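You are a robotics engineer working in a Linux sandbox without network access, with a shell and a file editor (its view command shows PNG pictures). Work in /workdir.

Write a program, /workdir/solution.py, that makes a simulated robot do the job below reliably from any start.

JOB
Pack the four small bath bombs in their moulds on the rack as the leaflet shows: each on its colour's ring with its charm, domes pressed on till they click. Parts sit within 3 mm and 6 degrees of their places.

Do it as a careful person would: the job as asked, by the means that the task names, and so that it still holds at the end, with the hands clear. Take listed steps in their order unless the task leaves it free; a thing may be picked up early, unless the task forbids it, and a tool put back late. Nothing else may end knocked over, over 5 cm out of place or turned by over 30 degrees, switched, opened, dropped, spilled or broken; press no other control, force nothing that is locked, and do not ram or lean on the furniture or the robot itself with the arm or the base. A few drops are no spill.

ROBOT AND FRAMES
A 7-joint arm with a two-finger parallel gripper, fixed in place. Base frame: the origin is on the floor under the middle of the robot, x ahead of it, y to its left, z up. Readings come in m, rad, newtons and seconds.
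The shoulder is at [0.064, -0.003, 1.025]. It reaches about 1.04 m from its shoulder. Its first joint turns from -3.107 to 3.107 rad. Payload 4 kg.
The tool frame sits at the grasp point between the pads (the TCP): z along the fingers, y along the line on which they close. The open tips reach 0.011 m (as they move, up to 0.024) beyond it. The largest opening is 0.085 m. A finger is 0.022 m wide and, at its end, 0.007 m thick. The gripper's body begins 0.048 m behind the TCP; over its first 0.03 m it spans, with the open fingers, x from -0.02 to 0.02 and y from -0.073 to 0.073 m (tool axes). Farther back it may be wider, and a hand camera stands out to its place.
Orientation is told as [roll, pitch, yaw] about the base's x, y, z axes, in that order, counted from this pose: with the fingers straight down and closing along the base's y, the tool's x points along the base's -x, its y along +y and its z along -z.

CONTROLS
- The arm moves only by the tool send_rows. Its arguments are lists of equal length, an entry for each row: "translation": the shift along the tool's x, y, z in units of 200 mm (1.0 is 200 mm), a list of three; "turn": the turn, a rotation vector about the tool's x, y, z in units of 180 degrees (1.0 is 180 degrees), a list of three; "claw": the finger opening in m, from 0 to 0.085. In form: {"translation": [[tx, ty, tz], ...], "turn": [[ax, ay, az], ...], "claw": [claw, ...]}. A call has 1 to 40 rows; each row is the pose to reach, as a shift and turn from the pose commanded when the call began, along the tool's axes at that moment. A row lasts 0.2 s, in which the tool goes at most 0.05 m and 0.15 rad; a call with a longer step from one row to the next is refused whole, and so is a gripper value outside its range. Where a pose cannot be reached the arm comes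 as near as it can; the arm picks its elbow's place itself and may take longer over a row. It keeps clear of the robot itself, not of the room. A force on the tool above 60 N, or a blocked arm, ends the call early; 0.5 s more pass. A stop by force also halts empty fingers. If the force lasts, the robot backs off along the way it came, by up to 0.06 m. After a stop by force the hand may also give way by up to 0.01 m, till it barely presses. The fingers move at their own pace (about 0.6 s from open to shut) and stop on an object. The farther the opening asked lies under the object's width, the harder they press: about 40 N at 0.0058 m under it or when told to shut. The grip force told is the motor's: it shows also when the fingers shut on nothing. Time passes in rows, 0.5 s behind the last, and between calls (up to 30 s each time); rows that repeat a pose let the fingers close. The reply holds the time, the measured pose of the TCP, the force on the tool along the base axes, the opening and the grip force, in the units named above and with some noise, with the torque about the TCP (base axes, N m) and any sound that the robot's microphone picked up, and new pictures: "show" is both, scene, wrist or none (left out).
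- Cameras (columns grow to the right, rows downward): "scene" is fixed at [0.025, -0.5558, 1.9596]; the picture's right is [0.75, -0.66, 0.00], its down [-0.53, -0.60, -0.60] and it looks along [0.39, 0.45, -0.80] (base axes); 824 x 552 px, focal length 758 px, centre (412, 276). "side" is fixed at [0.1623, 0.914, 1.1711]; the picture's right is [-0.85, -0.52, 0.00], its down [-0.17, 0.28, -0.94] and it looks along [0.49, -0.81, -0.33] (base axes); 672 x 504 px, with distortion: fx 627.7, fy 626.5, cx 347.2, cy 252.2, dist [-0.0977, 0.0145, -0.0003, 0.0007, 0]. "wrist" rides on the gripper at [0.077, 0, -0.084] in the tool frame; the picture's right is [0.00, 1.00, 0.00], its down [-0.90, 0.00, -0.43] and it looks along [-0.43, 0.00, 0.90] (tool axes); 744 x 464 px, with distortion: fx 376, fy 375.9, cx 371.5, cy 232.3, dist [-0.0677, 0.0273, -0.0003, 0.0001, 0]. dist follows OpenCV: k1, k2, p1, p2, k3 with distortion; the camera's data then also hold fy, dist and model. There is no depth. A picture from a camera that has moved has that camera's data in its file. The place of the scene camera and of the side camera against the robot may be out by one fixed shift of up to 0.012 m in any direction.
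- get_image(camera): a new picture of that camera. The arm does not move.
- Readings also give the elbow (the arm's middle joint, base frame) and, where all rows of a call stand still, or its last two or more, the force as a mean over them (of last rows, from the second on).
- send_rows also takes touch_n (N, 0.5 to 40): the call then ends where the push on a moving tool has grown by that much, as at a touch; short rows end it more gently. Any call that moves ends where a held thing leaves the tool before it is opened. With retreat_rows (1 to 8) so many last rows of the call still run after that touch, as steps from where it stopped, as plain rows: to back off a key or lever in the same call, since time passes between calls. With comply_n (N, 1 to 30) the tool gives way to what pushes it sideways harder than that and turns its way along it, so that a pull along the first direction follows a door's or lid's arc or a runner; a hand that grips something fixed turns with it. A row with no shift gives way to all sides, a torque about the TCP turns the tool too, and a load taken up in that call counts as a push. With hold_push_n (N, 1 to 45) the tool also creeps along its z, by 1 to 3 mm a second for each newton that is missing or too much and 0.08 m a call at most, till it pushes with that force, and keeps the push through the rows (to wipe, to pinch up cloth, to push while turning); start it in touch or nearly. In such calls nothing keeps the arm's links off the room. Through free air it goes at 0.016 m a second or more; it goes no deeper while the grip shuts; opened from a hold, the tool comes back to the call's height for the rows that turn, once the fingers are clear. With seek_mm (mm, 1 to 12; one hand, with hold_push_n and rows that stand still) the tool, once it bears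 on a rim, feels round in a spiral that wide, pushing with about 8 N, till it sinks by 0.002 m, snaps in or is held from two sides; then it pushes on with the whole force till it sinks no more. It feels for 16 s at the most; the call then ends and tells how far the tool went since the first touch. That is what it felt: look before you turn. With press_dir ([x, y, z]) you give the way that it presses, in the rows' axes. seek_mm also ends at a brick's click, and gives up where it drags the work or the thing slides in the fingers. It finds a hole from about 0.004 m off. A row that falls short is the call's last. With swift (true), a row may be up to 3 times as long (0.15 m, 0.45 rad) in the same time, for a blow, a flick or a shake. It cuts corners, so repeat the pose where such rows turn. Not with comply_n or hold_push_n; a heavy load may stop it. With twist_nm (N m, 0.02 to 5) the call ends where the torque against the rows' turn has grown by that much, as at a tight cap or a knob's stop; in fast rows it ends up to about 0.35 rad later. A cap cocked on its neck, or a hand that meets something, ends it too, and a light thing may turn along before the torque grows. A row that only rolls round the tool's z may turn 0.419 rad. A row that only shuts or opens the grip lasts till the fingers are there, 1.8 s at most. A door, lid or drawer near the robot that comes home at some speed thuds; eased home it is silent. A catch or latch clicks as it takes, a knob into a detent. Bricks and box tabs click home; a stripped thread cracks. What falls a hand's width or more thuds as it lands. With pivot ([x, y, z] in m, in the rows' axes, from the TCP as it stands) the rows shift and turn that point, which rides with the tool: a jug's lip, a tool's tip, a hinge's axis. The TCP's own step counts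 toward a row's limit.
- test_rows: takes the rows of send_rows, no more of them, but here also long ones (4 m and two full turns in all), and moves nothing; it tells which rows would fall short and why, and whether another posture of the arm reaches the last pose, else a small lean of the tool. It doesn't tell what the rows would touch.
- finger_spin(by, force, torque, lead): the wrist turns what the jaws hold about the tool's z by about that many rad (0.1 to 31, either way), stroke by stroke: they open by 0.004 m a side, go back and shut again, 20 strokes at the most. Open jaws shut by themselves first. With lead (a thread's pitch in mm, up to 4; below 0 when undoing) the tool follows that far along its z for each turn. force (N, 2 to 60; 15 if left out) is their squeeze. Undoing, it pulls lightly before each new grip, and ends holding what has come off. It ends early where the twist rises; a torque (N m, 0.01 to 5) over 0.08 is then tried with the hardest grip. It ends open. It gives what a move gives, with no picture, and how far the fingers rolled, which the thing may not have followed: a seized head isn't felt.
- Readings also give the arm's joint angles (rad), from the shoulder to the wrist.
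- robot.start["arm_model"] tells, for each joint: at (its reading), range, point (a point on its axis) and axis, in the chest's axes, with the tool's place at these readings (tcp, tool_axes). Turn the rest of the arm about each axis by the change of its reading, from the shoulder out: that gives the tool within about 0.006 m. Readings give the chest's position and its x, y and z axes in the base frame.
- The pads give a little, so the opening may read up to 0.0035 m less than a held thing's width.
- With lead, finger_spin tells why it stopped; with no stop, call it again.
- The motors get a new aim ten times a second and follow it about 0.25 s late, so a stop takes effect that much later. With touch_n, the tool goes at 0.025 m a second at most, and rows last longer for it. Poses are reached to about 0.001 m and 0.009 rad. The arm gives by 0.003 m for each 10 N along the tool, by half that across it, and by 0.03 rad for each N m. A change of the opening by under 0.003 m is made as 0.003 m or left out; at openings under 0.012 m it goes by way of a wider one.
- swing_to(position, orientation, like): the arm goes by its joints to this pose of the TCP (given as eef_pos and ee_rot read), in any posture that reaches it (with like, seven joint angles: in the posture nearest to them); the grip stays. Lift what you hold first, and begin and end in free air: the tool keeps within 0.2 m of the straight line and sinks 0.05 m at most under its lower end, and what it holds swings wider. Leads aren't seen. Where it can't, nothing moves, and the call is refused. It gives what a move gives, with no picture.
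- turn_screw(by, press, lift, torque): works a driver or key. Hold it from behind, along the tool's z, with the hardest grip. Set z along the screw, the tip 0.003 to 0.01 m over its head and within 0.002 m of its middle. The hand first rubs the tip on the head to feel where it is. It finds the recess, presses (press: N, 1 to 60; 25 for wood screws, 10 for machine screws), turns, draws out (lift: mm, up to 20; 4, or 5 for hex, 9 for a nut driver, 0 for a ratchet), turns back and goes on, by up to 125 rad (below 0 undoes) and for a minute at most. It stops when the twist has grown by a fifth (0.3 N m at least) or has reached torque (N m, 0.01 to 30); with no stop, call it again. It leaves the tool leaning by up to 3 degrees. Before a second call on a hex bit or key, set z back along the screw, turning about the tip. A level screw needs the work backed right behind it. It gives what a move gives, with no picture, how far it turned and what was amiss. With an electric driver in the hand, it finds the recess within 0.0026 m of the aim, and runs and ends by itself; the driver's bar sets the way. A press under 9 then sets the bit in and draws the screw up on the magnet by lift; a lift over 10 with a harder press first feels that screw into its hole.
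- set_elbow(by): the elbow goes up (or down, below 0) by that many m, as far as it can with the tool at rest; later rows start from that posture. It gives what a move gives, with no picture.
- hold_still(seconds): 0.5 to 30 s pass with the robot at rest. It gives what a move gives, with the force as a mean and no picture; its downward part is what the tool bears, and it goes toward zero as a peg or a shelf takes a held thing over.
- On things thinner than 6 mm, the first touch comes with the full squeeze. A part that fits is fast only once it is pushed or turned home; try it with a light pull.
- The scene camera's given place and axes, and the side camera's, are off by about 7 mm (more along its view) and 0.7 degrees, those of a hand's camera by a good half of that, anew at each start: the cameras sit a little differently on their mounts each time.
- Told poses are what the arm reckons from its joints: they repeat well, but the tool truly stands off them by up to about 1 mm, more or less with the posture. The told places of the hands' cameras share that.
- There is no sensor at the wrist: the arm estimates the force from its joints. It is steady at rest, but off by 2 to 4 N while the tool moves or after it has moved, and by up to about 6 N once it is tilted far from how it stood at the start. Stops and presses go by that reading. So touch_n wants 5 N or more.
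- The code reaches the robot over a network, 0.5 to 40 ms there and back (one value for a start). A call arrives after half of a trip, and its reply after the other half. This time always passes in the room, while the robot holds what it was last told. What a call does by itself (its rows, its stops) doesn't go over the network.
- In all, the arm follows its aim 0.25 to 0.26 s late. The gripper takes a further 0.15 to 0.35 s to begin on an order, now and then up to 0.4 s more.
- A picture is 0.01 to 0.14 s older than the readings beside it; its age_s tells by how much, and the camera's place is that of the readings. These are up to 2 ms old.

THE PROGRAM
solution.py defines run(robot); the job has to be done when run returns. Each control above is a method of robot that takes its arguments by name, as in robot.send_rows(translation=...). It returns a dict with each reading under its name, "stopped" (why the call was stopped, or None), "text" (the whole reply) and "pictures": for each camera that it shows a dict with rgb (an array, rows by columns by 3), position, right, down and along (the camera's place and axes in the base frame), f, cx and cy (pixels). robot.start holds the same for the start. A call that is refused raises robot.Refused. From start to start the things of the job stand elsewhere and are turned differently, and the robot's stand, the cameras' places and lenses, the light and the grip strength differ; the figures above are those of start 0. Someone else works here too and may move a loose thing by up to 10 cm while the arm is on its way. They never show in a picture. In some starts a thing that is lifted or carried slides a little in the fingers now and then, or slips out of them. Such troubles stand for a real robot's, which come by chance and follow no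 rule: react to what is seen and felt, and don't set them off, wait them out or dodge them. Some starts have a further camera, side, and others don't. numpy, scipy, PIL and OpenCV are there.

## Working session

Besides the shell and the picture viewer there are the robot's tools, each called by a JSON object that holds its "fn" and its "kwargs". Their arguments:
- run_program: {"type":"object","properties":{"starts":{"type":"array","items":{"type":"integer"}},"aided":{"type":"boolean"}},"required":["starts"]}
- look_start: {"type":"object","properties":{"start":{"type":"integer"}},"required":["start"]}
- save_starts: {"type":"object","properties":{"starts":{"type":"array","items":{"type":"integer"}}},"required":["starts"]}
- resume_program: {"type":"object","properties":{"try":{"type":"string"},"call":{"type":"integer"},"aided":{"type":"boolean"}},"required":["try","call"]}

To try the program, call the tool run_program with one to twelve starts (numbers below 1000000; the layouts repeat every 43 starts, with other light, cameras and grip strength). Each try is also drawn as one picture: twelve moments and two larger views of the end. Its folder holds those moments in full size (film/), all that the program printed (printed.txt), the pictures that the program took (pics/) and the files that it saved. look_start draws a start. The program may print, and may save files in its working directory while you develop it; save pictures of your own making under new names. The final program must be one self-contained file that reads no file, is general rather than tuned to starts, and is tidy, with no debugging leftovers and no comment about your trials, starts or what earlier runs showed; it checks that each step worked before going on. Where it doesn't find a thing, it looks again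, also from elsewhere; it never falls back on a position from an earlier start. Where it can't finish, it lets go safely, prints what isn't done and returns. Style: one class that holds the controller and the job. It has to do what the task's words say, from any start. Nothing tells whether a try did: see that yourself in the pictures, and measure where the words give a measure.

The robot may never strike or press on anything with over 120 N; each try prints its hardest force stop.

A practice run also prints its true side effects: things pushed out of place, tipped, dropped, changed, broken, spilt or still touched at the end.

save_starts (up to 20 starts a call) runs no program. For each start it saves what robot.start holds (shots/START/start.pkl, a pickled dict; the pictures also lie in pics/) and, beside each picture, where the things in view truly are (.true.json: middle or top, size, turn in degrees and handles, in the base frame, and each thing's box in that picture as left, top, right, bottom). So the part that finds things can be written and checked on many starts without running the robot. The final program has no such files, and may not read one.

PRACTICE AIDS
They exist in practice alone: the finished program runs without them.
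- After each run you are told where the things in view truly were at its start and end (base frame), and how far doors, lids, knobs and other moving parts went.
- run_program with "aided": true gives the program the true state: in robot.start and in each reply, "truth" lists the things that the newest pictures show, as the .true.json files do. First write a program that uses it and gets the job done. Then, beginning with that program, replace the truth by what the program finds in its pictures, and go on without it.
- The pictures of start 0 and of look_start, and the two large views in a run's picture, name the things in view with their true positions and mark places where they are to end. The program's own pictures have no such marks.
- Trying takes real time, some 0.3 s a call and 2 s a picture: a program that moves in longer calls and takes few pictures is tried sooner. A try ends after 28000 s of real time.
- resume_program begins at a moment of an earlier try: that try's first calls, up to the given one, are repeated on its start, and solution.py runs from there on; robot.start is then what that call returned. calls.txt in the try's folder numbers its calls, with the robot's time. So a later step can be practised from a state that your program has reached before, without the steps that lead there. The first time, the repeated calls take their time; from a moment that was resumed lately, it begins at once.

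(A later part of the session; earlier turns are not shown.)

{"fn": "run_program", "kwargs": {"starts": [5,13,18,41,42,17,29,39,14,11], "aided": true}}

```text
start 5: the program ran to its end; ended at 78 s after 29 calls; force stops 0; side effects: none; picture: runs/012_start5/film.png
truly, at the start (base frame, m): mould rack middle [0.605, 0.05, 0.749], turned -90.0 degrees; mould cup middle [0.519, -0.11, 0.758], turned -90.0 degrees; small pink bath ball middle [0.543, 0.276, 0.767], turned -92.0 degrees; red heart charm middle [0.516, 0.508, 0.748], turned 0.0 degrees; mould cup middle [0.519, -0.197, 0.758], turned -90.0 degrees; small yellow bath ball middle [0.548, 0.424, 0.767], turned -92.0 degrees; purple flower charm middle [0.477, 0.282, 0.756], turned -92.0 degrees; mould cup middle [0.519, -0.284, 0.758], turned -90.0 degrees; small green bath ball middle [0.54, 0.202, 0.767], turned -92.0 degrees; orange star charm middle [0.483, 0.418, 0.756], turned -92.0 degrees; mould cup middle [0.519, -0.371, 0.758], turned -90.0 degrees; small blue bath ball middle [0.546, 0.35, 0.767], turned -92.0 degrees; teal fish charm middle [0.472, 0.182, 0.755], turned 111.0 degrees; mould dome middle [0.605, -0.11, 0.769], turned -90.0 degrees; mould dome middle [0.605, -0.197, 0.769], turned -90.0 degrees; mould dome middle [0.605, -0.284, 0.769], turned -90.0 degrees
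truly, at the end (base frame, m): mould rack middle [0.605, 0.05, 0.749], turned -90.0 degrees; mould cup middle [0.519, -0.11, 0.758], turned -90.0 degrees; small pink bath ball middle [0.543, 0.276, 0.767], turned -92.0 degrees; red heart charm middle [0.516, 0.508, 0.748], turned 0.0 degrees; mould cup middle [0.519, -0.197, 0.758], turned -90.0 degrees; small yellow bath ball middle [0.548, 0.424, 0.767], turned -92.0 degrees; purple flower charm middle [0.477, 0.282, 0.756], turned -92.0 degrees; mould cup middle [0.519, -0.284, 0.758], turned -90.0 degrees; small green bath ball middle [0.54, 0.202, 0.767], turned -92.0 degrees; orange star charm middle [0.483, 0.418, 0.756], turned -92.0 degrees; mould cup middle [0.519, -0.371, 0.758], turned -90.0 degrees; small blue bath ball middle [0.546, 0.35, 0.767], turned -92.0 degrees; teal fish charm middle [0.472, 0.182, 0.755], turned 111.0 degrees; mould dome middle [0.605, -0.11, 0.769], turned -90.0 degrees; mould dome middle [0.605, -0.197, 0.769], turned -90.0 degrees; mould dome middle [0.605, -0.284, 0.769], turned -90.0 degrees

start 13: the program ran to its end; ended at 78 s after 29 calls; force stops 0; side effects: none; picture: runs/012_start13/film.png
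truly, at the start (base frame, m): mould rack middle [0.604, -0.094, 0.749], turned -90.0 degrees; mould cup middle [0.532, -0.251, 0.758], turned -92.0 degrees; small pink bath ball middle [0.561, 0.123, 0.767], turned -90.0 degrees; red heart charm middle [0.493, 0.359, 0.748], turned -6.0 degrees; mould cup middle [0.528, -0.338, 0.758], turned -92.0 degrees; small yellow bath ball middle [0.561, 0.271, 0.767], turned -90.0 degrees; purple flower charm middle [0.475, 0.178, 0.759], turned -54.0 degrees; mould cup middle [0.525, -0.424, 0.758], turned -92.0 degrees; small green bath ball middle [0.561, 0.049, 0.767], turned -90.0 degrees; orange star charm middle [0.496, 0.262, 0.756], turned -90.0 degrees; mould cup middle [0.497, -0.51, 0.758], turned -15.0 degrees; small blue bath ball middle [0.561, 0.197, 0.767], turned -90.0 degrees; teal fish charm middle [0.495, 0.058, 0.756], turned -90.0 degrees; mould dome middle [0.61, -0.246, 0.769], turned -103.0 degrees; mould dome middle [0.614, -0.341, 0.769], turned -92.0 degrees; mould dome middle [0.61, -0.428, 0.769], turned -92.0 degrees
truly, at the end (base frame, m): mould rack middle [0.604, -0.094, 0.749], turned -90.0 degrees; mould cup middle [0.532, -0.251, 0.758], turned -92.0 degrees; small pink bath ball middle [0.561, 0.123, 0.767], turned -90.0 degrees; red heart charm middle [0.493, 0.359, 0.748], turned -6.0 degrees; mould cup middle [0.528, -0.338, 0.758], turned -92.0 degrees; small yellow bath ball middle [0.561, 0.271, 0.767], turned -90.0 degrees; purple flower charm middle [0.475, 0.178, 0.759], turned -54.0 degrees; mould cup middle [0.525, -0.424, 0.758], turned -92.0 degrees; small green bath ball middle [0.561, 0.049, 0.767], turned -90.0 degrees; orange star charm middle [0.496, 0.262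, 0.756], turned -90.0 degrees; mould cup middle [0.497, -0.51, 0.758], turned -15.0 degrees; small blue bath ball middle [0.561, 0.197, 0.767], turned -90.0 degrees; teal fish charm middle [0.495, 0.058, 0.756], turned -90.0 degrees; mould dome middle [0.61, -0.246, 0.769], turned -103.0 degrees; mould dome middle [0.614, -0.341, 0.769], turned -92.0 degrees; mould dome middle [0.61, -0.428, 0.769], turned -92.0 degrees

start 18: the program ran to its end; ended at 78 s after 29 calls; force stops 0; side effects: none; picture: runs/012_start18/film.png
truly, at the start (base frame, m): mould rack middle [0.642, -0.053, 0.749], turned -91.0 degrees; mould cup middle [0.569, -0.21, 0.758], turned -90.0 degrees; small pink bath ball middle [0.611, 0.173, 0.767], turned -90.0 degrees; red heart charm middle [0.58, 0.328, 0.755], turned -82.0 degrees; mould cup middle [0.544, -0.293, 0.758], turned 44.0 degrees; small yellow bath ball middle [0.611, 0.321, 0.767], turned -90.0 degrees; purple flower charm middle [0.525, 0.189, 0.759], turned 3.0 degrees; mould cup middle [0.569, -0.384, 0.758], turned -90.0 degrees; small green bath ball middle [0.611, 0.099, 0.767], turned -90.0 degrees; orange star charm middle [0.551, 0.382, 0.752], turned 176.0 degrees; mould cup middle [0.569, -0.471, 0.758], turned -90.0 degrees; small blue bath ball middle [0.611, 0.247, 0.767], turned -90.0 degrees; teal fish charm middle [0.545, 0.108, 0.756], turned -90.0 degrees; mould dome middle [0.655, -0.21, 0.769], turned -90.0 degrees; mould dome middle [0.655, -0.297, 0.769], turned -90.0 degrees; mould dome middle [0.655, -0.384, 0.769], turned -90.0 degrees
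truly, at the end (base frame, m): mould rack middle [0.642, -0.053, 0.749], turned -91.0 degrees; mould cup middle [0.569, -0.21, 0.758], turned -90.0 degrees; small pink bath ball middle [0.611, 0.173, 0.767], turned -90.0 degrees; red heart charm middle [0.58, 0.328, 0.755], turned -82.0 degrees; mould cup middle [0.544, -0.293, 0.758], turned 44.0 degrees; small yellow bath ball middle [0.611, 0.321, 0.767], turned -90.0 degrees; purple flower charm middle [0.525, 0.189, 0.759], turned 3.0 degrees; mould cup middle [0.569, -0.384, 0.758], turned -90.0 degrees; small green bath ball middle [0.611, 0.099, 0.767], turned -90.0 degrees; orange star charm middle [0.551, 0.382, 0.752], turned 176.0 degrees; mould cup middle [0.569, -0.471, 0.758], turned -90.0 degrees; small blue bath ball middle [0.611, 0.247, 0.767], turned -90.0 degrees; teal fish charm middle [0.545, 0.108, 0.756], turned -90.0 degrees; mould dome middle [0.655, -0.21, 0.769], turned -90.0 degrees; mould dome middle [0.655, -0.297, 0.769], turned -90.0 degrees; mould dome middle [0.655, -0.384, 0.769], turned -90.0 degrees

start 41: the program ran to its end; ended at 71 s after 29 calls; force stops 0; side effects: none; picture: runs/012_start41/film.png
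truly, at the start (base frame, m): mould rack middle [0.705, 0.0, 0.749], turned -90.0 degrees; mould cup middle [0.619, -0.154, 0.758], turned -94.0 degrees; small pink bath ball middle [0.661, 0.223, 0.767], turned -90.0 degrees; red heart charm middle [0.59, 0.425, 0.748], turned 178.0 degrees; mould cup middle [0.613, -0.241, 0.758], turned -94.0 degrees; small yellow bath ball middle [0.661, 0.371, 0.767], turned -90.0 degrees; purple flower charm middle [0.595, 0.226, 0.756], turned -90.0 degrees; mould cup middle [0.607, -0.328, 0.758], turned -94.0 degrees; small green bath ball middle [0.661, 0.149, 0.767], turned -90.0 degrees; orange star charm middle [0.596, 0.362, 0.756], turned -90.0 degrees; mould cup middle [0.601, -0.414, 0.758], turned -94.0 degrees; small blue bath ball middle [0.661, 0.297, 0.767], turned -90.0 degrees; teal fish charm middle [0.577, 0.141, 0.755], turned -157.0 degrees; mould dome middle [0.705, -0.16, 0.769], turned -94.0 degrees; mould dome middle [0.709, -0.249, 0.769], turned 91.0 degrees; mould dome middle [0.693, -0.334, 0.769], turned -94.0 degrees
truly, at the end (base frame, m): mould rack middle [0.705, 0.0, 0.749], turned -90.0 degrees; mould cup middle [0.619, -0.154, 0.758], turned -94.0 degrees; small pink bath ball middle [0.661, 0.223, 0.767], turned -90.0 degrees; red heart charm middle [0.59, 0.425, 0.748], turned 178.0 degrees; mould cup middle [0.613, -0.241, 0.758], turned -94.0 degrees; small yellow bath ball middle [0.661, 0.371, 0.767], turned -90.0 degrees; purple flower charm middle [0.595, 0.226, 0.756], turned -90.0 degrees; mould cup middle [0.607, -0.328, 0.758], turned -94.0 degrees; small green bath ball middle [0.661, 0.149, 0.767], turned -90.0 degrees; orange star charm middle [0.596, 0.362, 0.756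], turned -90.0 degrees; mould cup middle [0.601, -0.414, 0.758], turned -94.0 degrees; small blue bath ball middle [0.661, 0.297, 0.767], turned -90.0 degrees; teal fish charm middle [0.577, 0.141, 0.755], turned -157.0 degrees; mould dome middle [0.705, -0.16, 0.769], turned -94.0 degrees; mould dome middle [0.709, -0.249, 0.769], turned 91.0 degrees; mould dome middle [0.693, -0.334, 0.769], turned -94.0 degrees

start 42: the program ran to its end; ended at 80 s after 29 calls; force stops 0; side effects: none; picture: runs/012_start42/film.png
truly, at the start (base frame, m): mould rack middle [0.605, -0.05, 0.749], turned -90.0 degrees; mould cup middle [0.534, -0.204, 0.758], turned -93.0 degrees; small pink bath ball middle [0.561, 0.173, 0.767], turned -90.0 degrees; red heart charm middle [0.492, 0.35, 0.755], turned 152.0 degrees; mould cup middle [0.529, -0.291, 0.758], turned -93.0 degrees; small yellow bath ball middle [0.561, 0.321, 0.767], turned -90.0 degrees; purple flower charm middle [0.476, 0.18, 0.759], turned 142.0 degrees; mould cup middle [0.498, -0.37, 0.758], turned -148.0 degrees; small green bath ball middle [0.561, 0.099, 0.767], turned -90.0 degrees; orange star charm middle [0.496, 0.312, 0.756], turned -90.0 degrees; mould cup middle [0.519, -0.465, 0.758], turned -93.0 degrees; small blue bath ball middle [0.561, 0.247, 0.767], turned -90.0 degrees; teal fish charm middle [0.495, 0.108, 0.756], turned -90.0 degrees; mould dome middle [0.62, -0.21, 0.769], turned -93.0 degrees; mould dome middle [0.63, -0.293, 0.769], turned 141.0 degrees; mould dome middle [0.61, -0.383, 0.769], turned -93.0 degrees
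truly, at the end (base frame, m): mould rack middle [0.605, -0.05, 0.749], turned -90.0 degrees; mould cup middle [0.534, -0.204, 0.758], turned -93.0 degrees; small pink bath ball middle [0.561, 0.173, 0.767], turned -90.0 degrees; red heart charm middle [0.492, 0.35, 0.755], turned 152.0 degrees; mould cup middle [0.529, -0.291, 0.758], turned -93.0 degrees; small yellow bath ball middle [0.561, 0.321, 0.767], turned -90.0 degrees; purple flower charm middle [0.476, 0.18, 0.759], turned 142.0 degrees; mould cup middle [0.498, -0.37, 0.758], turned -148.0 degrees; small green bath ball middle [0.561, 0.099, 0.767], turned -90.0 degrees; orange star charm middle [0.496, 0.312, 0.756], turned -90.0 degrees; mould cup middle [0.519, -0.465, 0.758], turned -93.0 degrees; small blue bath ball middle [0.561, 0.247, 0.767], turned -90.0 degrees; teal fish charm middle [0.495, 0.108, 0.756], turned -90.0 degrees; mould dome middle [0.62, -0.21, 0.769], turned -93.0 degrees; mould dome middle [0.63, -0.293, 0.769], turned 141.0 degrees; mould dome middle [0.61, -0.383, 0.769], turned -93.0 degrees

start 17: the program ran to its end; ended at 80 s after 29 calls; force stops 0; side effects: none; picture: runs/012_start17/film.png
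truly, at the start (base frame, m): mould rack middle [0.605, 0.0, 0.749], turned -90.0 degrees; mould cup middle [0.523, -0.159, 0.758], turned -87.0 degrees; small pink bath ball middle [0.561, 0.223, 0.767], turned -90.0 degrees; red heart charm middle [0.482, 0.418, 0.752], turned 60.0 degrees; mould cup middle [0.528, -0.245, 0.758], turned -87.0 degrees; small yellow bath ball middle [0.561, 0.371, 0.767], turned -90.0 degrees; purple flower charm middle [0.477, 0.295, 0.755], turned -70.0 degrees; mould cup middle [0.532, -0.332, 0.758], turned -87.0 degrees; small green bath ball middle [0.561, 0.149, 0.767], turned -90.0 degrees; orange star charm middle [0.479, 0.225, 0.757], turned -122.0 degrees; mould cup middle [0.537, -0.419, 0.758], turned -87.0 degrees; small blue bath ball middle [0.561, 0.297, 0.767], turned -90.0 degrees; teal fish charm middle [0.495, 0.158, 0.756], turned -90.0 degrees; mould dome middle [0.609, -0.154, 0.769], turned -87.0 degrees; mould dome middle [0.613, -0.241, 0.769], turned -87.0 degrees; mould dome middle [0.618, -0.328, 0.769], turned -87.0 degrees
truly, at the end (base frame, m): mould rack middle [0.605, 0.0, 0.749], turned -90.0 degrees; mould cup middle [0.523, -0.159, 0.758], turned -87.0 degrees; small pink bath ball middle [0.561, 0.223, 0.767], turned -90.0 degrees; red heart charm middle [0.482, 0.418, 0.752], turned 60.0 degrees; mould cup middle [0.528, -0.245, 0.758], turned -87.0 degrees; small yellow bath ball middle [0.561, 0.371, 0.767], turned -90.0 degrees; purple flower charm middle [0.477, 0.295, 0.755], turned -70.0 degrees; mould cup middle [0.532, -0.332, 0.758], turned -87.0 degrees; small green bath ball middle [0.561, 0.149, 0.767], turned -90.0 degrees; orange star charm middle [0.479, 0.225, 0.757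], turned -122.0 degrees; mould cup middle [0.537, -0.419, 0.758], turned -87.0 degrees; small blue bath ball middle [0.561, 0.297, 0.767], turned -90.0 degrees; teal fish charm middle [0.495, 0.158, 0.756], turned -90.0 degrees; mould dome middle [0.609, -0.154, 0.769], turned -87.0 degrees; mould dome middle [0.613, -0.241, 0.769], turned -87.0 degrees; mould dome middle [0.618, -0.328, 0.769], turned -87.0 degrees

start 29: the program ran to its end; ended at 82 s after 29 calls; force stops 0; side effects: none; picture: runs/012_start29/film.png
truly, at the start (base frame, m): mould rack middle [0.555, -0.1, 0.749], turned -90.0 degrees; mould cup middle [0.461, -0.253, 0.758], turned -91.0 degrees; small pink bath ball middle [0.511, 0.123, 0.767], turned -90.0 degrees; red heart charm middle [0.426, 0.072, 0.759], turned -103.0 degrees; mould cup middle [0.46, -0.34, 0.758], turned -91.0 degrees; small yellow bath ball middle [0.511, 0.271, 0.767], turned -90.0 degrees; purple flower charm middle [0.445, 0.126, 0.756], turned -90.0 degrees; mould cup middle [0.458, -0.427, 0.758], turned -91.0 degrees; small green bath ball middle [0.511, 0.049, 0.767], turned -90.0 degrees; orange star charm middle [0.425, 0.263, 0.759], turned 140.0 degrees; mould cup middle [0.457, -0.514, 0.758], turned -91.0 degrees; small blue bath ball middle [0.511, 0.197, 0.767], turned -90.0 degrees; teal fish charm middle [0.45, 0.293, 0.752], turned -2.0 degrees; mould dome middle [0.547, -0.254, 0.769], turned -91.0 degrees; mould dome middle [0.546, -0.341, 0.769], turned -91.0 degrees; mould dome middle [0.544, -0.428, 0.769], turned -91.0 degrees
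truly, at the end (base frame, m): mould rack middle [0.555, -0.1, 0.749], turned -90.0 degrees; mould cup middle [0.461, -0.253, 0.758], turned -91.0 degrees; small pink bath ball middle [0.511, 0.123, 0.767], turned -90.0 degrees; red heart charm middle [0.426, 0.072, 0.759], turned -103.0 degrees; mould cup middle [0.46, -0.34, 0.758], turned -91.0 degrees; small yellow bath ball middle [0.511, 0.271, 0.767], turned -90.0 degrees; purple flower charm middle [0.445, 0.126, 0.756], turned -90.0 degrees; mould cup middle [0.458, -0.427, 0.758], turned -91.0 degrees; small green bath ball middle [0.511, 0.049, 0.767], turned -90.0 degrees; orange star charm middle [0.425, 0.263, 0.759], turned 140.0 degrees; mould cup middle [0.457, -0.514, 0.758], turned -91.0 degrees; small blue bath ball middle [0.511, 0.197, 0.767], turned -90.0 degrees; teal fish charm middle [0.45, 0.293, 0.752], turned -2.0 degrees; mould dome middle [0.547, -0.254, 0.769], turned -91.0 degrees; mould dome middle [0.546, -0.341, 0.769], turned -91.0 degrees; mould dome middle [0.544, -0.428, 0.769], turned -91.0 degrees

start 39: the program ran to its end; ended at 81 s after 29 calls; force stops 0; side effects: none; picture: runs/012_start39/film.png
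truly, at the start (base frame, m): mould rack middle [0.691, -0.103, 0.749], turned -89.0 degrees; mould cup middle [0.619, -0.256, 0.758], turned -90.0 degrees; small pink bath ball middle [0.661, 0.123, 0.767], turned -90.0 degrees; red heart charm middle [0.595, 0.194, 0.756], turned -90.0 degrees; mould cup middle [0.619, -0.343, 0.758], turned -90.0 degrees; small yellow bath ball middle [0.661, 0.271, 0.767], turned -90.0 degrees; purple flower charm middle [0.595, 0.126, 0.756], turned -90.0 degrees; mould cup middle [0.6, -0.423, 0.758], turned 84.0 degrees; small green bath ball middle [0.661, 0.049, 0.767], turned -90.0 degrees; orange star charm middle [0.649, 0.326, 0.749], turned 179.0 degrees; mould cup middle [0.619, -0.517, 0.758], turned -90.0 degrees; small blue bath ball middle [0.661, 0.197, 0.767], turned -90.0 degrees; teal fish charm middle [0.576, 0.056, 0.759], turned 174.0 degrees; mould dome middle [0.705, -0.256, 0.769], turned -90.0 degrees; mould dome middle [0.705, -0.343, 0.769], turned -90.0 degrees; mould dome middle [0.705, -0.43, 0.769], turned -90.0 degrees
truly, at the end (base frame, m): mould rack middle [0.691, -0.103, 0.749], turned -89.0 degrees; mould cup middle [0.619, -0.256, 0.758], turned -90.0 degrees; small pink bath ball middle [0.661, 0.123, 0.767], turned -90.0 degrees; red heart charm middle [0.595, 0.194, 0.756], turned -90.0 degrees; mould cup middle [0.619, -0.343, 0.758], turned -90.0 degrees; small yellow bath ball middle [0.661, 0.271, 0.767], turned -90.0 degrees; purple flower charm middle [0.595, 0.126, 0.756], turned -90.0 degrees; mould cup middle [0.6, -0.423, 0.758], turned 84.0 degrees; small green bath ball middle [0.661, 0.049, 0.767], turned -90.0 degrees; orange star charm middle [0.649, 0.326, 0.749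], turned 179.0 degrees; mould cup middle [0.619, -0.517, 0.758], turned -90.0 degrees; small blue bath ball middle [0.661, 0.197, 0.767], turned -90.0 degrees; teal fish charm middle [0.576, 0.056, 0.759], turned 174.0 degrees; mould dome middle [0.705, -0.256, 0.769], turned -90.0 degrees; mould dome middle [0.705, -0.343, 0.769], turned -90.0 degrees; mould dome middle [0.705, -0.43, 0.769], turned -90.0 degrees

start 14: the program ran to its end; ended at 77 s after 29 calls; force stops 0; side effects: none; picture: runs/012_start14/film.png
truly, at the start (base frame, m): mould rack middle [0.621, -0.053, 0.749], turned -93.0 degrees; mould cup middle [0.519, -0.21, 0.758], turned -90.0 degrees; small pink bath ball middle [0.541, 0.181, 0.767], turned -90.0 degrees; red heart charm middle [0.474, 0.252, 0.756], turned -90.0 degrees; mould cup middle [0.519, -0.297, 0.758], turned -90.0 degrees; small yellow bath ball middle [0.541, 0.329, 0.767], turned -90.0 degrees; purple flower charm middle [0.475, 0.184, 0.756], turned -90.0 degrees; mould cup middle [0.519, -0.384, 0.758], turned -90.0 degrees; small green bath ball middle [0.54, 0.107, 0.767], turned -90.0 degrees; orange star charm middle [0.476, 0.32, 0.756], turned -90.0 degrees; mould cup middle [0.519, -0.471, 0.758], turned -90.0 degrees; small blue bath ball middle [0.541, 0.255, 0.767], turned -90.0 degrees; teal fish charm middle [0.474, 0.116, 0.756], turned -90.0 degrees; mould dome middle [0.605, -0.21, 0.769], turned -90.0 degrees; mould dome middle [0.605, -0.297, 0.769], turned -90.0 degrees; mould dome middle [0.605, -0.384, 0.769], turned -90.0 degrees
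truly, at the end (base frame, m): mould rack middle [0.621, -0.053, 0.749], turned -93.0 degrees; mould cup middle [0.519, -0.21, 0.758], turned -90.0 degrees; small pink bath ball middle [0.541, 0.181, 0.767], turned -90.0 degrees; red heart charm middle [0.474, 0.252, 0.756], turned -90.0 degrees; mould cup middle [0.519, -0.297, 0.758], turned -90.0 degrees; small yellow bath ball middle [0.541, 0.329, 0.767], turned -90.0 degrees; purple flower charm middle [0.475, 0.184, 0.756], turned -90.0 degrees; mould cup middle [0.519, -0.384, 0.758], turned -90.0 degrees; small green bath ball middle [0.54, 0.107, 0.767], turned -90.0 degrees; orange star charm middle [0.476, 0.32, 0.756], turned -90.0 degrees; mould cup middle [0.519, -0.471, 0.758], turned -90.0 degrees; small blue bath ball middle [0.541, 0.255, 0.767], turned -90.0 degrees; teal fish charm middle [0.474, 0.116, 0.756], turned -90.0 degrees; mould dome middle [0.605, -0.21, 0.769], turned -90.0 degrees; mould dome middle [0.605, -0.297, 0.769], turned -90.0 degrees; mould dome middle [0.605, -0.384, 0.769], turned -90.0 degrees

start 11: the program ran to its end; ended at 67 s after 29 calls; force stops 0; side effects: none; picture: runs/012_start11/film.png
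truly, at the start (base frame, m): mould rack middle [0.561, 0.051, 0.749], turned -86.0 degrees; mould cup middle [0.469, -0.11, 0.758], turned -90.0 degrees; small pink bath ball middle [0.503, 0.285, 0.767], turned -89.0 degrees; red heart charm middle [0.418, 0.346, 0.755], turned -134.0 degrees; mould cup middle [0.469, -0.197, 0.758], turned -90.0 degrees; small yellow bath ball middle [0.501, 0.433, 0.767], turned -89.0 degrees; purple flower charm middle [0.437, 0.287, 0.756], turned -89.0 degrees; mould cup middle [0.469, -0.284, 0.758], turned -90.0 degrees; small green bath ball middle [0.505, 0.211, 0.767], turned -89.0 degrees; orange star charm middle [0.431, 0.455, 0.753], turned -112.0 degrees; mould cup middle [0.469, -0.371, 0.758], turned -90.0 degrees; small blue bath ball middle [0.502, 0.359, 0.767], turned -89.0 degrees; teal fish charm middle [0.423, 0.188, 0.752], turned -35.0 degrees; mould dome middle [0.555, -0.11, 0.769], turned -90.0 degrees; mould dome middle [0.555, -0.197, 0.769], turned -90.0 degrees; mould dome middle [0.555, -0.284, 0.769], turned -90.0 degrees
truly, at the end (base frame, m): mould rack middle [0.561, 0.051, 0.749], turned -86.0 degrees; mould cup middle [0.469, -0.11, 0.758], turned -90.0 degrees; small pink bath ball middle [0.503, 0.285, 0.767], turned -89.0 degrees; red heart charm middle [0.418, 0.346, 0.755], turned -134.0 degrees; mould cup middle [0.469, -0.197, 0.758], turned -90.0 degrees; small yellow bath ball middle [0.501, 0.433, 0.767], turned -89.0 degrees; purple flower charm middle [0.437, 0.287, 0.756], turned -89.0 degrees; mould cup middle [0.469, -0.284, 0.758], turned -90.0 degrees; small green bath ball middle [0.505, 0.211, 0.767], turned -89.0 degrees; orange star charm middle [0.431, 0.455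, 0.753], turned -112.0 degrees; mould cup middle [0.469, -0.371, 0.758], turned -90.0 degrees; small blue bath ball middle [0.502, 0.359, 0.767], turned -89.0 degrees; teal fish charm middle [0.423, 0.188, 0.752], turned -35.0 degrees; mould dome middle [0.555, -0.11, 0.769], turned -90.0 degrees; mould dome middle [0.555, -0.197, 0.769], turned -90.0 degrees; mould dome middle [0.555, -0.284, 0.769], turned -90.0 degrees
```

```bash
cd /workdir && ls && ls runs | tail -30 && cat base.py && cat tmp/v.py && cat tmp/cal.py
```

```text
base.py
pics
runs
shots
solution.py
start0
tmp
004_start5
005_start0
006_start3
007_start38
008_start38
009_start38
010_start38
011_start1
011_start14
011_start2
011_start22
011_start3
011_start4
011_start6
011_start9
012_start11
012_start13
012_start14
012_start17
012_start18
012_start29
012_start39
012_start41
012_start42
012_start5
import numpy as np, cv2, pickle
from scipy.spatial.transform import Rotation as Rot
R0=np.diag([-1.,1,-1]); UP=np.array([0,0,1.])
def ori(yaw=0,lean=0):
    "lean>0: fingers point away from the camera side"
    return Rot.from_euler('xyz',[0,-lean,yaw],degrees=True).as_matrix()@R0
def rot(w): return cv2.Rodrigues(np.asarray(w,float))[0]
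def rvec(R): return Rot.from_matrix(R).as_rotvec()
def tip(w): return 0.011+np.sqrt(0.0575**2-(w/2-0.0055)**2)-0.044
def wrap(a): return (a+np.pi)%(2*np.pi)-np.pi
SH=np.array([0.06,0,1.025]); L1,L2,L3=0.4207,0.3144,0.3095
def posture(p,R):
    w=p-L3*R[...,2]-SH; d=np.linalg.norm(w,axis=-1); r=np.hypot(w[...,0],w[...,1])
    q1=np.arctan2(w[...,1],w[...,0])
    q4=np.arccos(np.clip((d*d-L1*L1-L2*L2)/(2*L1*L2),-1,1))
    q2=np.arctan2(r,w[...,2])-np.arctan2(L2*np.sin(q4),L1+L2*np.cos(q4))
    F=Rot.from_euler('ZY',np.stack([q1,q2+q4],-1)).as_matrix()
    M=np.swapaxes(F,-1,-2)@R@np.diag([-1.,-1,1])
    q6=np.arccos(np.clip(M[...,2,2],-1,1)); q5=-np.arctan2(M[...,1,2],M[...,0,2]); q7=-np.arctan2(M[...,2,1],-M[...,2,0])
    return np.stack([q1,q2,0*q1,q4,q5,q6,q7],-1),d
def split(R):
    z=-R[:,2]; ax=np.cross(UP,z); s=np.linalg.norm(ax); lean=ax/max(s,1e-9)*np.arctan2(s,z[2])
    Y=rot(lean).T@R@R0
    return lean,np.arctan2(Y[1,0],Y[0,0])
KEYS=['time','eef_pos','ee_rot','ft_force','mean force','moment','width','grasp_force','joint angles','elbow',"joints allow a turn about the tool's z of",'chest position','chest axes']
class Arm:
    def __init__(s,robot):
        s.robot=robot; s.bias=[]; s.take(robot.start); s.claw=min(0.085,s.r['width']); s.log=[]
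    def take(s,r):
        s.r=r; s.p=np.array(r['eef_pos']); s.R=Rot.from_euler('xyz',r['ee_rot']).as_matrix()@R0; s.q=np.array(r['joint angles'])
        c=(r.get('pictures') or {}).get('wrist')
        if c is not None: s.bias.append(c['position']-s.p-s.R@[.0769,0,-.0846])
        if s.bias: s.p=s.p+np.mean(s.bias,0)
    def go(s,p=None,R=None,claw=None,step=0.04,hold=0,tag='',**kw):
        p=s.p if p is None else np.array(p,float); R=s.R if R is None else R
        if claw is not None: s.claw=claw
        l0,y0=split(s.R); l1,y1=split(R); q,d=posture(p,R); qs,_=posture(s.p,s.R)
        q7=s.q[6]+wrap(qs[6]-s.q[6])
        dy=wrap(y1-y0)
        if abs(dy)>0.1 or np.linalg.norm(p-s.p)>0.08:
            want=q[6]-q7+q[0]-qs[0]; dy=want+wrap(dy-want)
        n=max(1,int(np.ceil(max(np.linalg.norm(p-s.p)/step,(abs(dy)+np.linalg.norm(l1-l0))/0.14))))
        f=[(i+1)/n for i in range(n)]+[1]*hold
        W=[(s.p+(p-s.p)*a,rot(l0+(l1-l0)*a)@rot(UP*(y0+dy*a))@R0) for a in f]
        while W:
            part,W=W[:40],W[40:]
            s.take(s.robot.send_rows(translation=[(s.R.T@(a-s.p)/0.2).tolist() for a,b in part],turn=[(rvec(s.R.T@b)/np.pi).tolist() for a,b in part],claw=[s.claw]*len(part),**({} if W else kw)))
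        s.say(tag,p,R,q)
        if s.r.get('pictures'): s.log.append(s.r)
        return s.r
    def say(s,tag,p,R,q=None):
        extra=[l for l in s.r['text'].split('\n') if l.split(':')[0] not in KEYS]
        print(tag,np.round(p,4),'err',np.round((s.p-p)*1000,1),np.round(np.degrees(np.linalg.norm(rvec(s.R@R.T))),1),s.r['ft_force'],s.r['width'],s.r['grasp_force'],'t',s.r['time'],'dq',np.round(np.abs(s.q-q).max(),1) if q is not None else '',extra or '')
    def reset(s,p,R):
        q,d=posture(np.array(p),R)
        s.take(s.robot.swing_to(position=list(p),orientation=Rot.from_matrix(R@R0).as_euler('xyz').tolist(),like=q.tolist())); s.say('swing',np.array(p),R,q)
    def view(s,target,dist,R,**kw):
        c=np.array([0.077,0,-0.084]); a=np.array([-0.43,0,0.903])
        return s.go(np.array(target)-R@(c+a*dist),R,hold=1,show='wrist',**kw)
    def save(s): pickle.dump(s.log,open('log.pkl','wb'))
    def tr(s,near,rad=0.04):
        for t in s.r.get('truth') or []:
            if np.hypot(t['centre'][0]-near[0],t['centre'][1]-near[1])<rad: print('   T',t['name'],t['centre'],t['yaw'],t['tilt'],t['foot_top_z'])
import cv2,numpy as np,pickle,sys
sys.path.insert(0,'tmp')
from summ import truth
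def proj(c,P):
    P=np.atleast_2d(P)-c['position']; x=P@c['right'];y=P@c['down'];z=P@c['along']; x=x/z;y=y/z
    if 'dist' in c:
        k1,k2,p1,p2,k3=c['dist']; r=x*x+y*y; g=1+k1*r+k2*r*r+k3*r**3
        x,y=x*g+2*p1*x*y+p2*(r+2*x*x),y*g+p1*(r+2*y*y)+2*p2*x*y
    return np.c_[c['cx']+c['f']*x,c['cy']+c.get('fy',c['f'])*y]
def crop(im,u,v,w,h,k):
    M=np.array([[k,0,-(u-w/2)*k],[0,k,-(v-h/2)*k]],float)
    return cv2.warpAffine(im,M,(int(w*k),int(h*k)),flags=cv2.INTER_CUBIC)
def grid(ims,n):
    while len(ims)%n: ims.append(ims[0]*0)
    return np.vstack([np.hstack(ims[i:i+n]) for i in range(0,len(ims),n)])
def save(name,rgb): cv2.imwrite(name,np.ascontiguousarray(rgb[...,::-1]))
def ortho(c,o,ax,ay,half,res):
    n=int(2*half[0]/res); m=int(2*half[1]/res)
    a,b=np.meshgrid((np.arange(n)-n/2+.5)*res,(np.arange(m)-m/2+.5)*res)
    P=np.array(o)+a[...,None]*np.array(ax)+b[...,None]*np.array(ay)
    uv=proj(c,P.reshape(-1,3)).reshape(m,n,2).astype('float32')
    return cv2.remap(c['rgb'],uv[...,0]-.5,uv[...,1]-.5,cv2.INTER_CUBIC)
def ticks(im,res,step=0.005):
    im=im.copy(); h,w=im.shape[:2]
    for k in range(-60,61):
        d=k*step/res
        for j in range(-60,61):
            e=j*step/res
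            cv2.circle(im,(int(round(w/2+d)),int(round(h/2+e))),2 if (k%2==0 and j%2==0) else 1,(255,255,0) if (k and j) else (0,255,255),-1)
    return im
import sys; sys.path.insert(0,'tmp'); sys.path.insert(0,'.')
from v import *
from base import *
from scipy.optimize import least_squares
from scipy.ndimage import map_coordinates
def fix(c,x):
    A=np.array([c['right'],c['down'],c['along']]).T; u,_,vt=np.linalg.svd(A); A=u@vt
    B=A@rot(x[3:6]); d=dict(c); d['position']=c['position']+A@x[:3]; d['right'],d['down'],d['along']=B.T; return d
def sample(im,uv):
    return cv2.remap(im,uv[...,0].astype('float32'),uv[...,1].astype('float32'),cv2.INTER_LINEAR,borderMode=cv2.BORDER_REPLICATE)
def edges(c,P,P2,rng):
    im=cv2.GaussianBlur(c['rgb'].astype('float32'),(0,0),0.8)
    a=proj(c,P); t=proj(c,P2)-a; n=np.c_[t[:,1],-t[:,0]]; n/=np.linalg.norm(n,axis=1)[:,None]
    s=np.arange(-rng,rng+.01,.5); S=sample(im,a[:,None]+s[None,:,None]*n[:,None])
    S=S-S.mean(2,keepdims=True)
    g=np.linalg.norm(S[:,2:]-S[:,:-2],axis=2); k=np.clip(g.argmax(1),1,g.shape[1]-2); i=np.arange(len(k))
    w=np.maximum(g-0.5*g.max(1,keepdims=True),0)*(np.abs(np.arange(g.shape[1])-k[:,None])<=4)
    o=(w*s[1:-1]).sum(1)/(w.sum(1)+1e-9)
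    h,wd=im.shape[:2]
    ok=(g.max(1)>8)&(a[:,0]>5)&(a[:,0]<wd-5)&(a[:,1]>5)&(a[:,1]<h-5)&(sample(im,a[:,None])[:,0].max(1)>70)
    return a+o[:,None]*n,n,ok
th=np.linspace(0,2*np.pi,48,endpoint=False)
def rings(x,dt=0):
    cx,cy,cz,yaw,s,ro,ri,tx,ty=x
    P=[]
    for a,b in [(1,1),(1,-1),(-1,1),(-1,-1)]:
        for r in (ro,ri): P.append(np.c_[a*s+r*np.cos(th+dt),b*s+r*np.sin(th+dt),0*th])
    return np.vstack(P)@(rot([tx,ty,0])@rot([0,0,yaw])).T+[cx,cy,cz]
def calib(C,x,free,verbose=True):
    x=np.array(x,float)
    for rng in (10,5,3,3):
        E=[edges(fix(c,x),rings(x[6:]),rings(x[6:],.01),rng) for c in C]
        def res(y,per=False):
            z=x.copy(); z[free]=y; P=rings(z[6:])
            r=[(((proj(fix(c,z),P)-e)*n).sum(1))[ok] for c,(e,n,ok) in zip(C,E)]
            return r if per else np.concatenate(r)
        s=least_squares(res,x[free],loss='cauchy',f_scale=.7,x_scale=.001); x[free]=s.x
    if verbose: print(np.round(x[:3]*1000,2),np.round(np.degrees(x[3:6]),2),np.round(x[6:],5),[round(float(np.median(np.abs(r))),2) for r in res(x[free],True)])
    return x
if __name__=='__main__':
    L=pickle.load(open('runs/007_start38/log.pkl','rb')); C=[r['pictures']['wrist'] for r in L]
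    x0=[0]*6+[.705,-.051,.758,np.radians(-91),.043,.039,.023,0,0]
    x=calib(C[:6],x0,list(range(15)))
    x=calib(C[:6],x0,list(range(13)))
    x=calib(C[:6],x0,[0,1,2,3,4,5,6,7,9,11,12])
    for c in C[:6]:
        y=calib([c],x,[6,7,8,9])
    pickle.dump(x,open('tmp/x38.pkl','wb'))
    for r in L[:6]:
        c=r['pictures']['wrist']; R=Rot.from_euler('xyz',r['ee_rot']).as_matrix()@R0
        print(np.round(R.T@(c['position']-r['eef_pos']),4),np.round(R.T@c['along'],4),np.round(R.T@c['right'],4),c['age_s'])
```

```bash
cd /workdir && tail -80 solution.py && cat tmp/summ.py
```

```text
    q6=np.arccos(np.clip(M[...,2,2],-1,1)); q5=-np.arctan2(M[...,1,2],M[...,0,2]); q7=-np.arctan2(M[...,2,1],-M[...,2,0])
    return np.stack([q1,q2,0*q1,q4,q5,q6,q7],-1),d
def split(R):
    z=-R[:,2]; ax=np.cross(UP,z); s=np.linalg.norm(ax); lean=ax/max(s,1e-9)*np.arctan2(s,z[2])
    Y=rot(lean).T@R@R0
    return lean,np.arctan2(Y[1,0],Y[0,0])
KEYS=['time','eef_pos','ee_rot','ft_force','mean force','moment','width','grasp_force','joint angles','elbow',"joints allow a turn about the tool's z of",'chest position','chest axes']
class Arm:
    def __init__(s,robot):
        s.robot=robot; s.bias=[]; s.take(robot.start); s.claw=min(0.085,s.r['width']); s.log=[]
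    def take(s,r):
        s.r=r; s.p=np.array(r['eef_pos']); s.R=Rot.from_euler('xyz',r['ee_rot']).as_matrix()@R0; s.q=np.array(r['joint angles'])
        c=(r.get('pictures') or {}).get('wrist')
        if c is not None: s.bias.append(c['position']-s.p-s.R@[.0769,0,-.0846])
        if s.bias: s.p=s.p+np.mean(s.bias,0)
    def go(s,p=None,R=None,claw=None,step=0.04,hold=0,tag='',**kw):
        p=s.p if p is None else np.array(p,float); R=s.R if R is None else R
        if claw is not None: s.claw=claw
        l0,y0=split(s.R); l1,y1=split(R); q,d=posture(p,R); qs,_=posture(s.p,s.R)
        q7=s.q[6]+wrap(qs[6]-s.q[6])
        dy=wrap(y1-y0)
        if abs(dy)>0.1 or np.linalg.norm(p-s.p)>0.08:
            want=q[6]-q7+q[0]-qs[0]; dy=want+wrap(dy-want)
        n=max(1,int(np.ceil(max(np.linalg.norm(p-s.p)/step,(abs(dy)+np.linalg.norm(l1-l0))/0.14))))
        f=[(i+1)/n for i in range(n)]+[1]*hold
        W=[(s.p+(p-s.p)*a,rot(l0+(l1-l0)*a)@rot(UP*(y0+dy*a))@R0) for a in f]
        while W:
            part,W=W[:40],W[40:]
            s.take(s.robot.send_rows(translation=[(s.R.T@(a-s.p)/0.2).tolist() for a,b in part],turn=[(rvec(s.R.T@b)/np.pi).tolist() for a,b in part],claw=[s.claw]*len(part),**({} if W else kw)))
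        s.say(tag,p,R,q)
        if s.r.get('pictures'): s.log.append(s.r)
        return s.r
    def say(s,tag,p,R,q=None):
        extra=[l for l in s.r['text'].split('\n') if l.split(':')[0] not in KEYS]
        print(tag,np.round(p,4),'err',np.round((s.p-p)*1000,1),np.round(np.degrees(np.linalg.norm(rvec(s.R@R.T))),1),s.r['ft_force'],s.r['width'],s.r['grasp_force'],'t',s.r['time'],'dq',np.round(np.abs(s.q-q).max(),1) if q is not None else '',extra or '')
    def reset(s,p,R):
        q,d=posture(np.array(p),R)
        s.take(s.robot.swing_to(position=list(p),orientation=Rot.from_matrix(R@R0).as_euler('xyz').tolist(),like=q.tolist())); s.say('swing',np.array(p),R,q)
    def view(s,target,dist,R,**kw):
        c=np.array([0.077,0,-0.084]); a=np.array([-0.43,0,0.903])
        return s.go(np.array(target)-R@(c+a*dist),R,hold=1,show='wrist',**kw)
    def save(s): pickle.dump(s.log,open('log.pkl','wb'))
    def tr(s,near,rad=0.04):
        for t in s.r.get('truth') or []:
            if np.hypot(t['centre'][0]-near[0],t['centre'][1]-near[1])<rad: print('   T',t['name'],t['centre'],t['yaw'],t['tilt'],t['foot_top_z'])
def run(robot):
    a=Arm(robot)
    def quiet(tag,p,R,q=None):
        a.r['tag']=tag
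        if np.linalg.norm(a.p-p)>.004 or a.r['stopped']: print('  !',tag,np.round(a.p-p,3),a.r['stopped'])
    a.say=quiet
    T=robot.start['truth']
    a.go([a.p[0],a.p[1],1.1]); a.reset([0.56,0.0,1.1],ori(-20,-5))
    a.go(hold=1,show='both',tag='survey'); T=a.r['truth']
    def az(p): return np.degrees(np.arctan2(p[1],p[0]-.06))
    def look(t,d,y,l,tag):
        c=np.array([0.077,0,-0.084]); ax=np.array([-0.43,0,0.903]); t=np.array(t)
        for k in range(0,40,3):
            e=np.array([-t[1],t[0]-.06,0]); e/=np.linalg.norm(e)
            R=rot(-e*np.radians(k))@ori(az(t)+y,l); p=t-R@(c+ax*d)
            if posture(p,R)[1]<.715: break
        a.go(p,R,hold=1,show='wrist',tag=tag)
    rk=[t['centre'] for t in T if 'rack' in t['name']][0]
    look(rk,.26,-20,10,'cal'); look(np.add(rk,[-.03,0,0]),.24,-100,-10,'cal'); look(np.add(rk,[-.02,-.03,0]),.3,-185,-22,'cal'); look(np.add(rk,[0,.06,0]),.3,-20,-10,'cal')
    c=np.mean([t['centre'] for t in T if 'cup' in t['name']],0)+[.04,0,0]
    a.go([.52,-.1,1.0],ori(-45))
    look(c+[0,.05,0],.33,-20,-10,'cups'); look(c-[0,.05,0],.3,-20,10,'cups')
    look([t['centre'] for t in T if 'cup' in t['name']][1],.17,-20,0,'cup')
    a.go(a.p+[0,0,.03])
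    look([t['centre'] for t in T if 'dome' in t['name']][1],.19,-20,0,'dome')
    a.go([.5,0.1,1.0],ori(-10))
    b=np.mean([t['centre'] for t in T if 'ball' in t['name']],0)
    look(b+[-.03,0,0],.33,-25,-10,'tray'); T=a.r['truth']
    look(b+[-.03,0.05,0],.28,-30,10,'tray')
    look([t['centre'] for t in T if 'ball' in t['name']][1],.17,-25,0,'ball')
    for t in T:
        if 'charm' in t['name']:
            n=t['name'].split()[1]; p=np.array(t['centre'])
            look(p,.18,-25,-15,n); look(p,.185,-25,22,n); look(p,.185,-95,5,n)
    a.save()
import json,pickle,numpy as np
def truth(i):
    seen={}
    for c in ['scene','side','wrist']:
        try: d=json.load(open(f'shots/{i}/pics/000_{c}.true.json'))
        except: continue
        for t in d['things']:
            seen[(t['name'],tuple(t['centre']))]=t
    return [seen[k] for k in sorted(seen)]
if __name__=='__main__':
  for i in range(48):
    T=truth(i); s=pickle.load(open(f'shots/{i}/start.pkl','rb'))
    o=f"{i} eef{np.round(s['eef_pos'],2).tolist()} "
    for t in T:
        n=t['name'].split()
        if 'rack' in n: o+=f"R{t['centre'][:2]}{t['yaw']:.0f} "
    for t in T:
        n=t['name'].split()
        if 'charm' in n: 
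            odd = t['tilt']>0 or abs(t['centre'][2]-.756)>.0005
            o+= f"{n[1]}{t['centre']}y{t['yaw']:.0f}t{t['tilt']} " if odd else f"{n[1][:2]}:{t['yaw']:.0f} "
    b=[t for t in T if 'ball' in t['name']]
    o+='B'+str([(t['centre'][0],t['centre'][1],int(t['yaw']))+((t['tilt'],t['centre'][2]) if t['tilt'] or t['centre'][2]!=.767 else ()) for t in b[::3]])+str(set((int(t['yaw']),t['tilt'],t['centre'][2]) for t in b))
    for k in ['cup','dome']:
        b=[t for t in T if k in t['name']]
        o+=f' {k}{len(b)}'+str(set((int(t['yaw']),t['tilt'],t['centre'][2]) for t in b))
    print(o.replace(', ',','))
```

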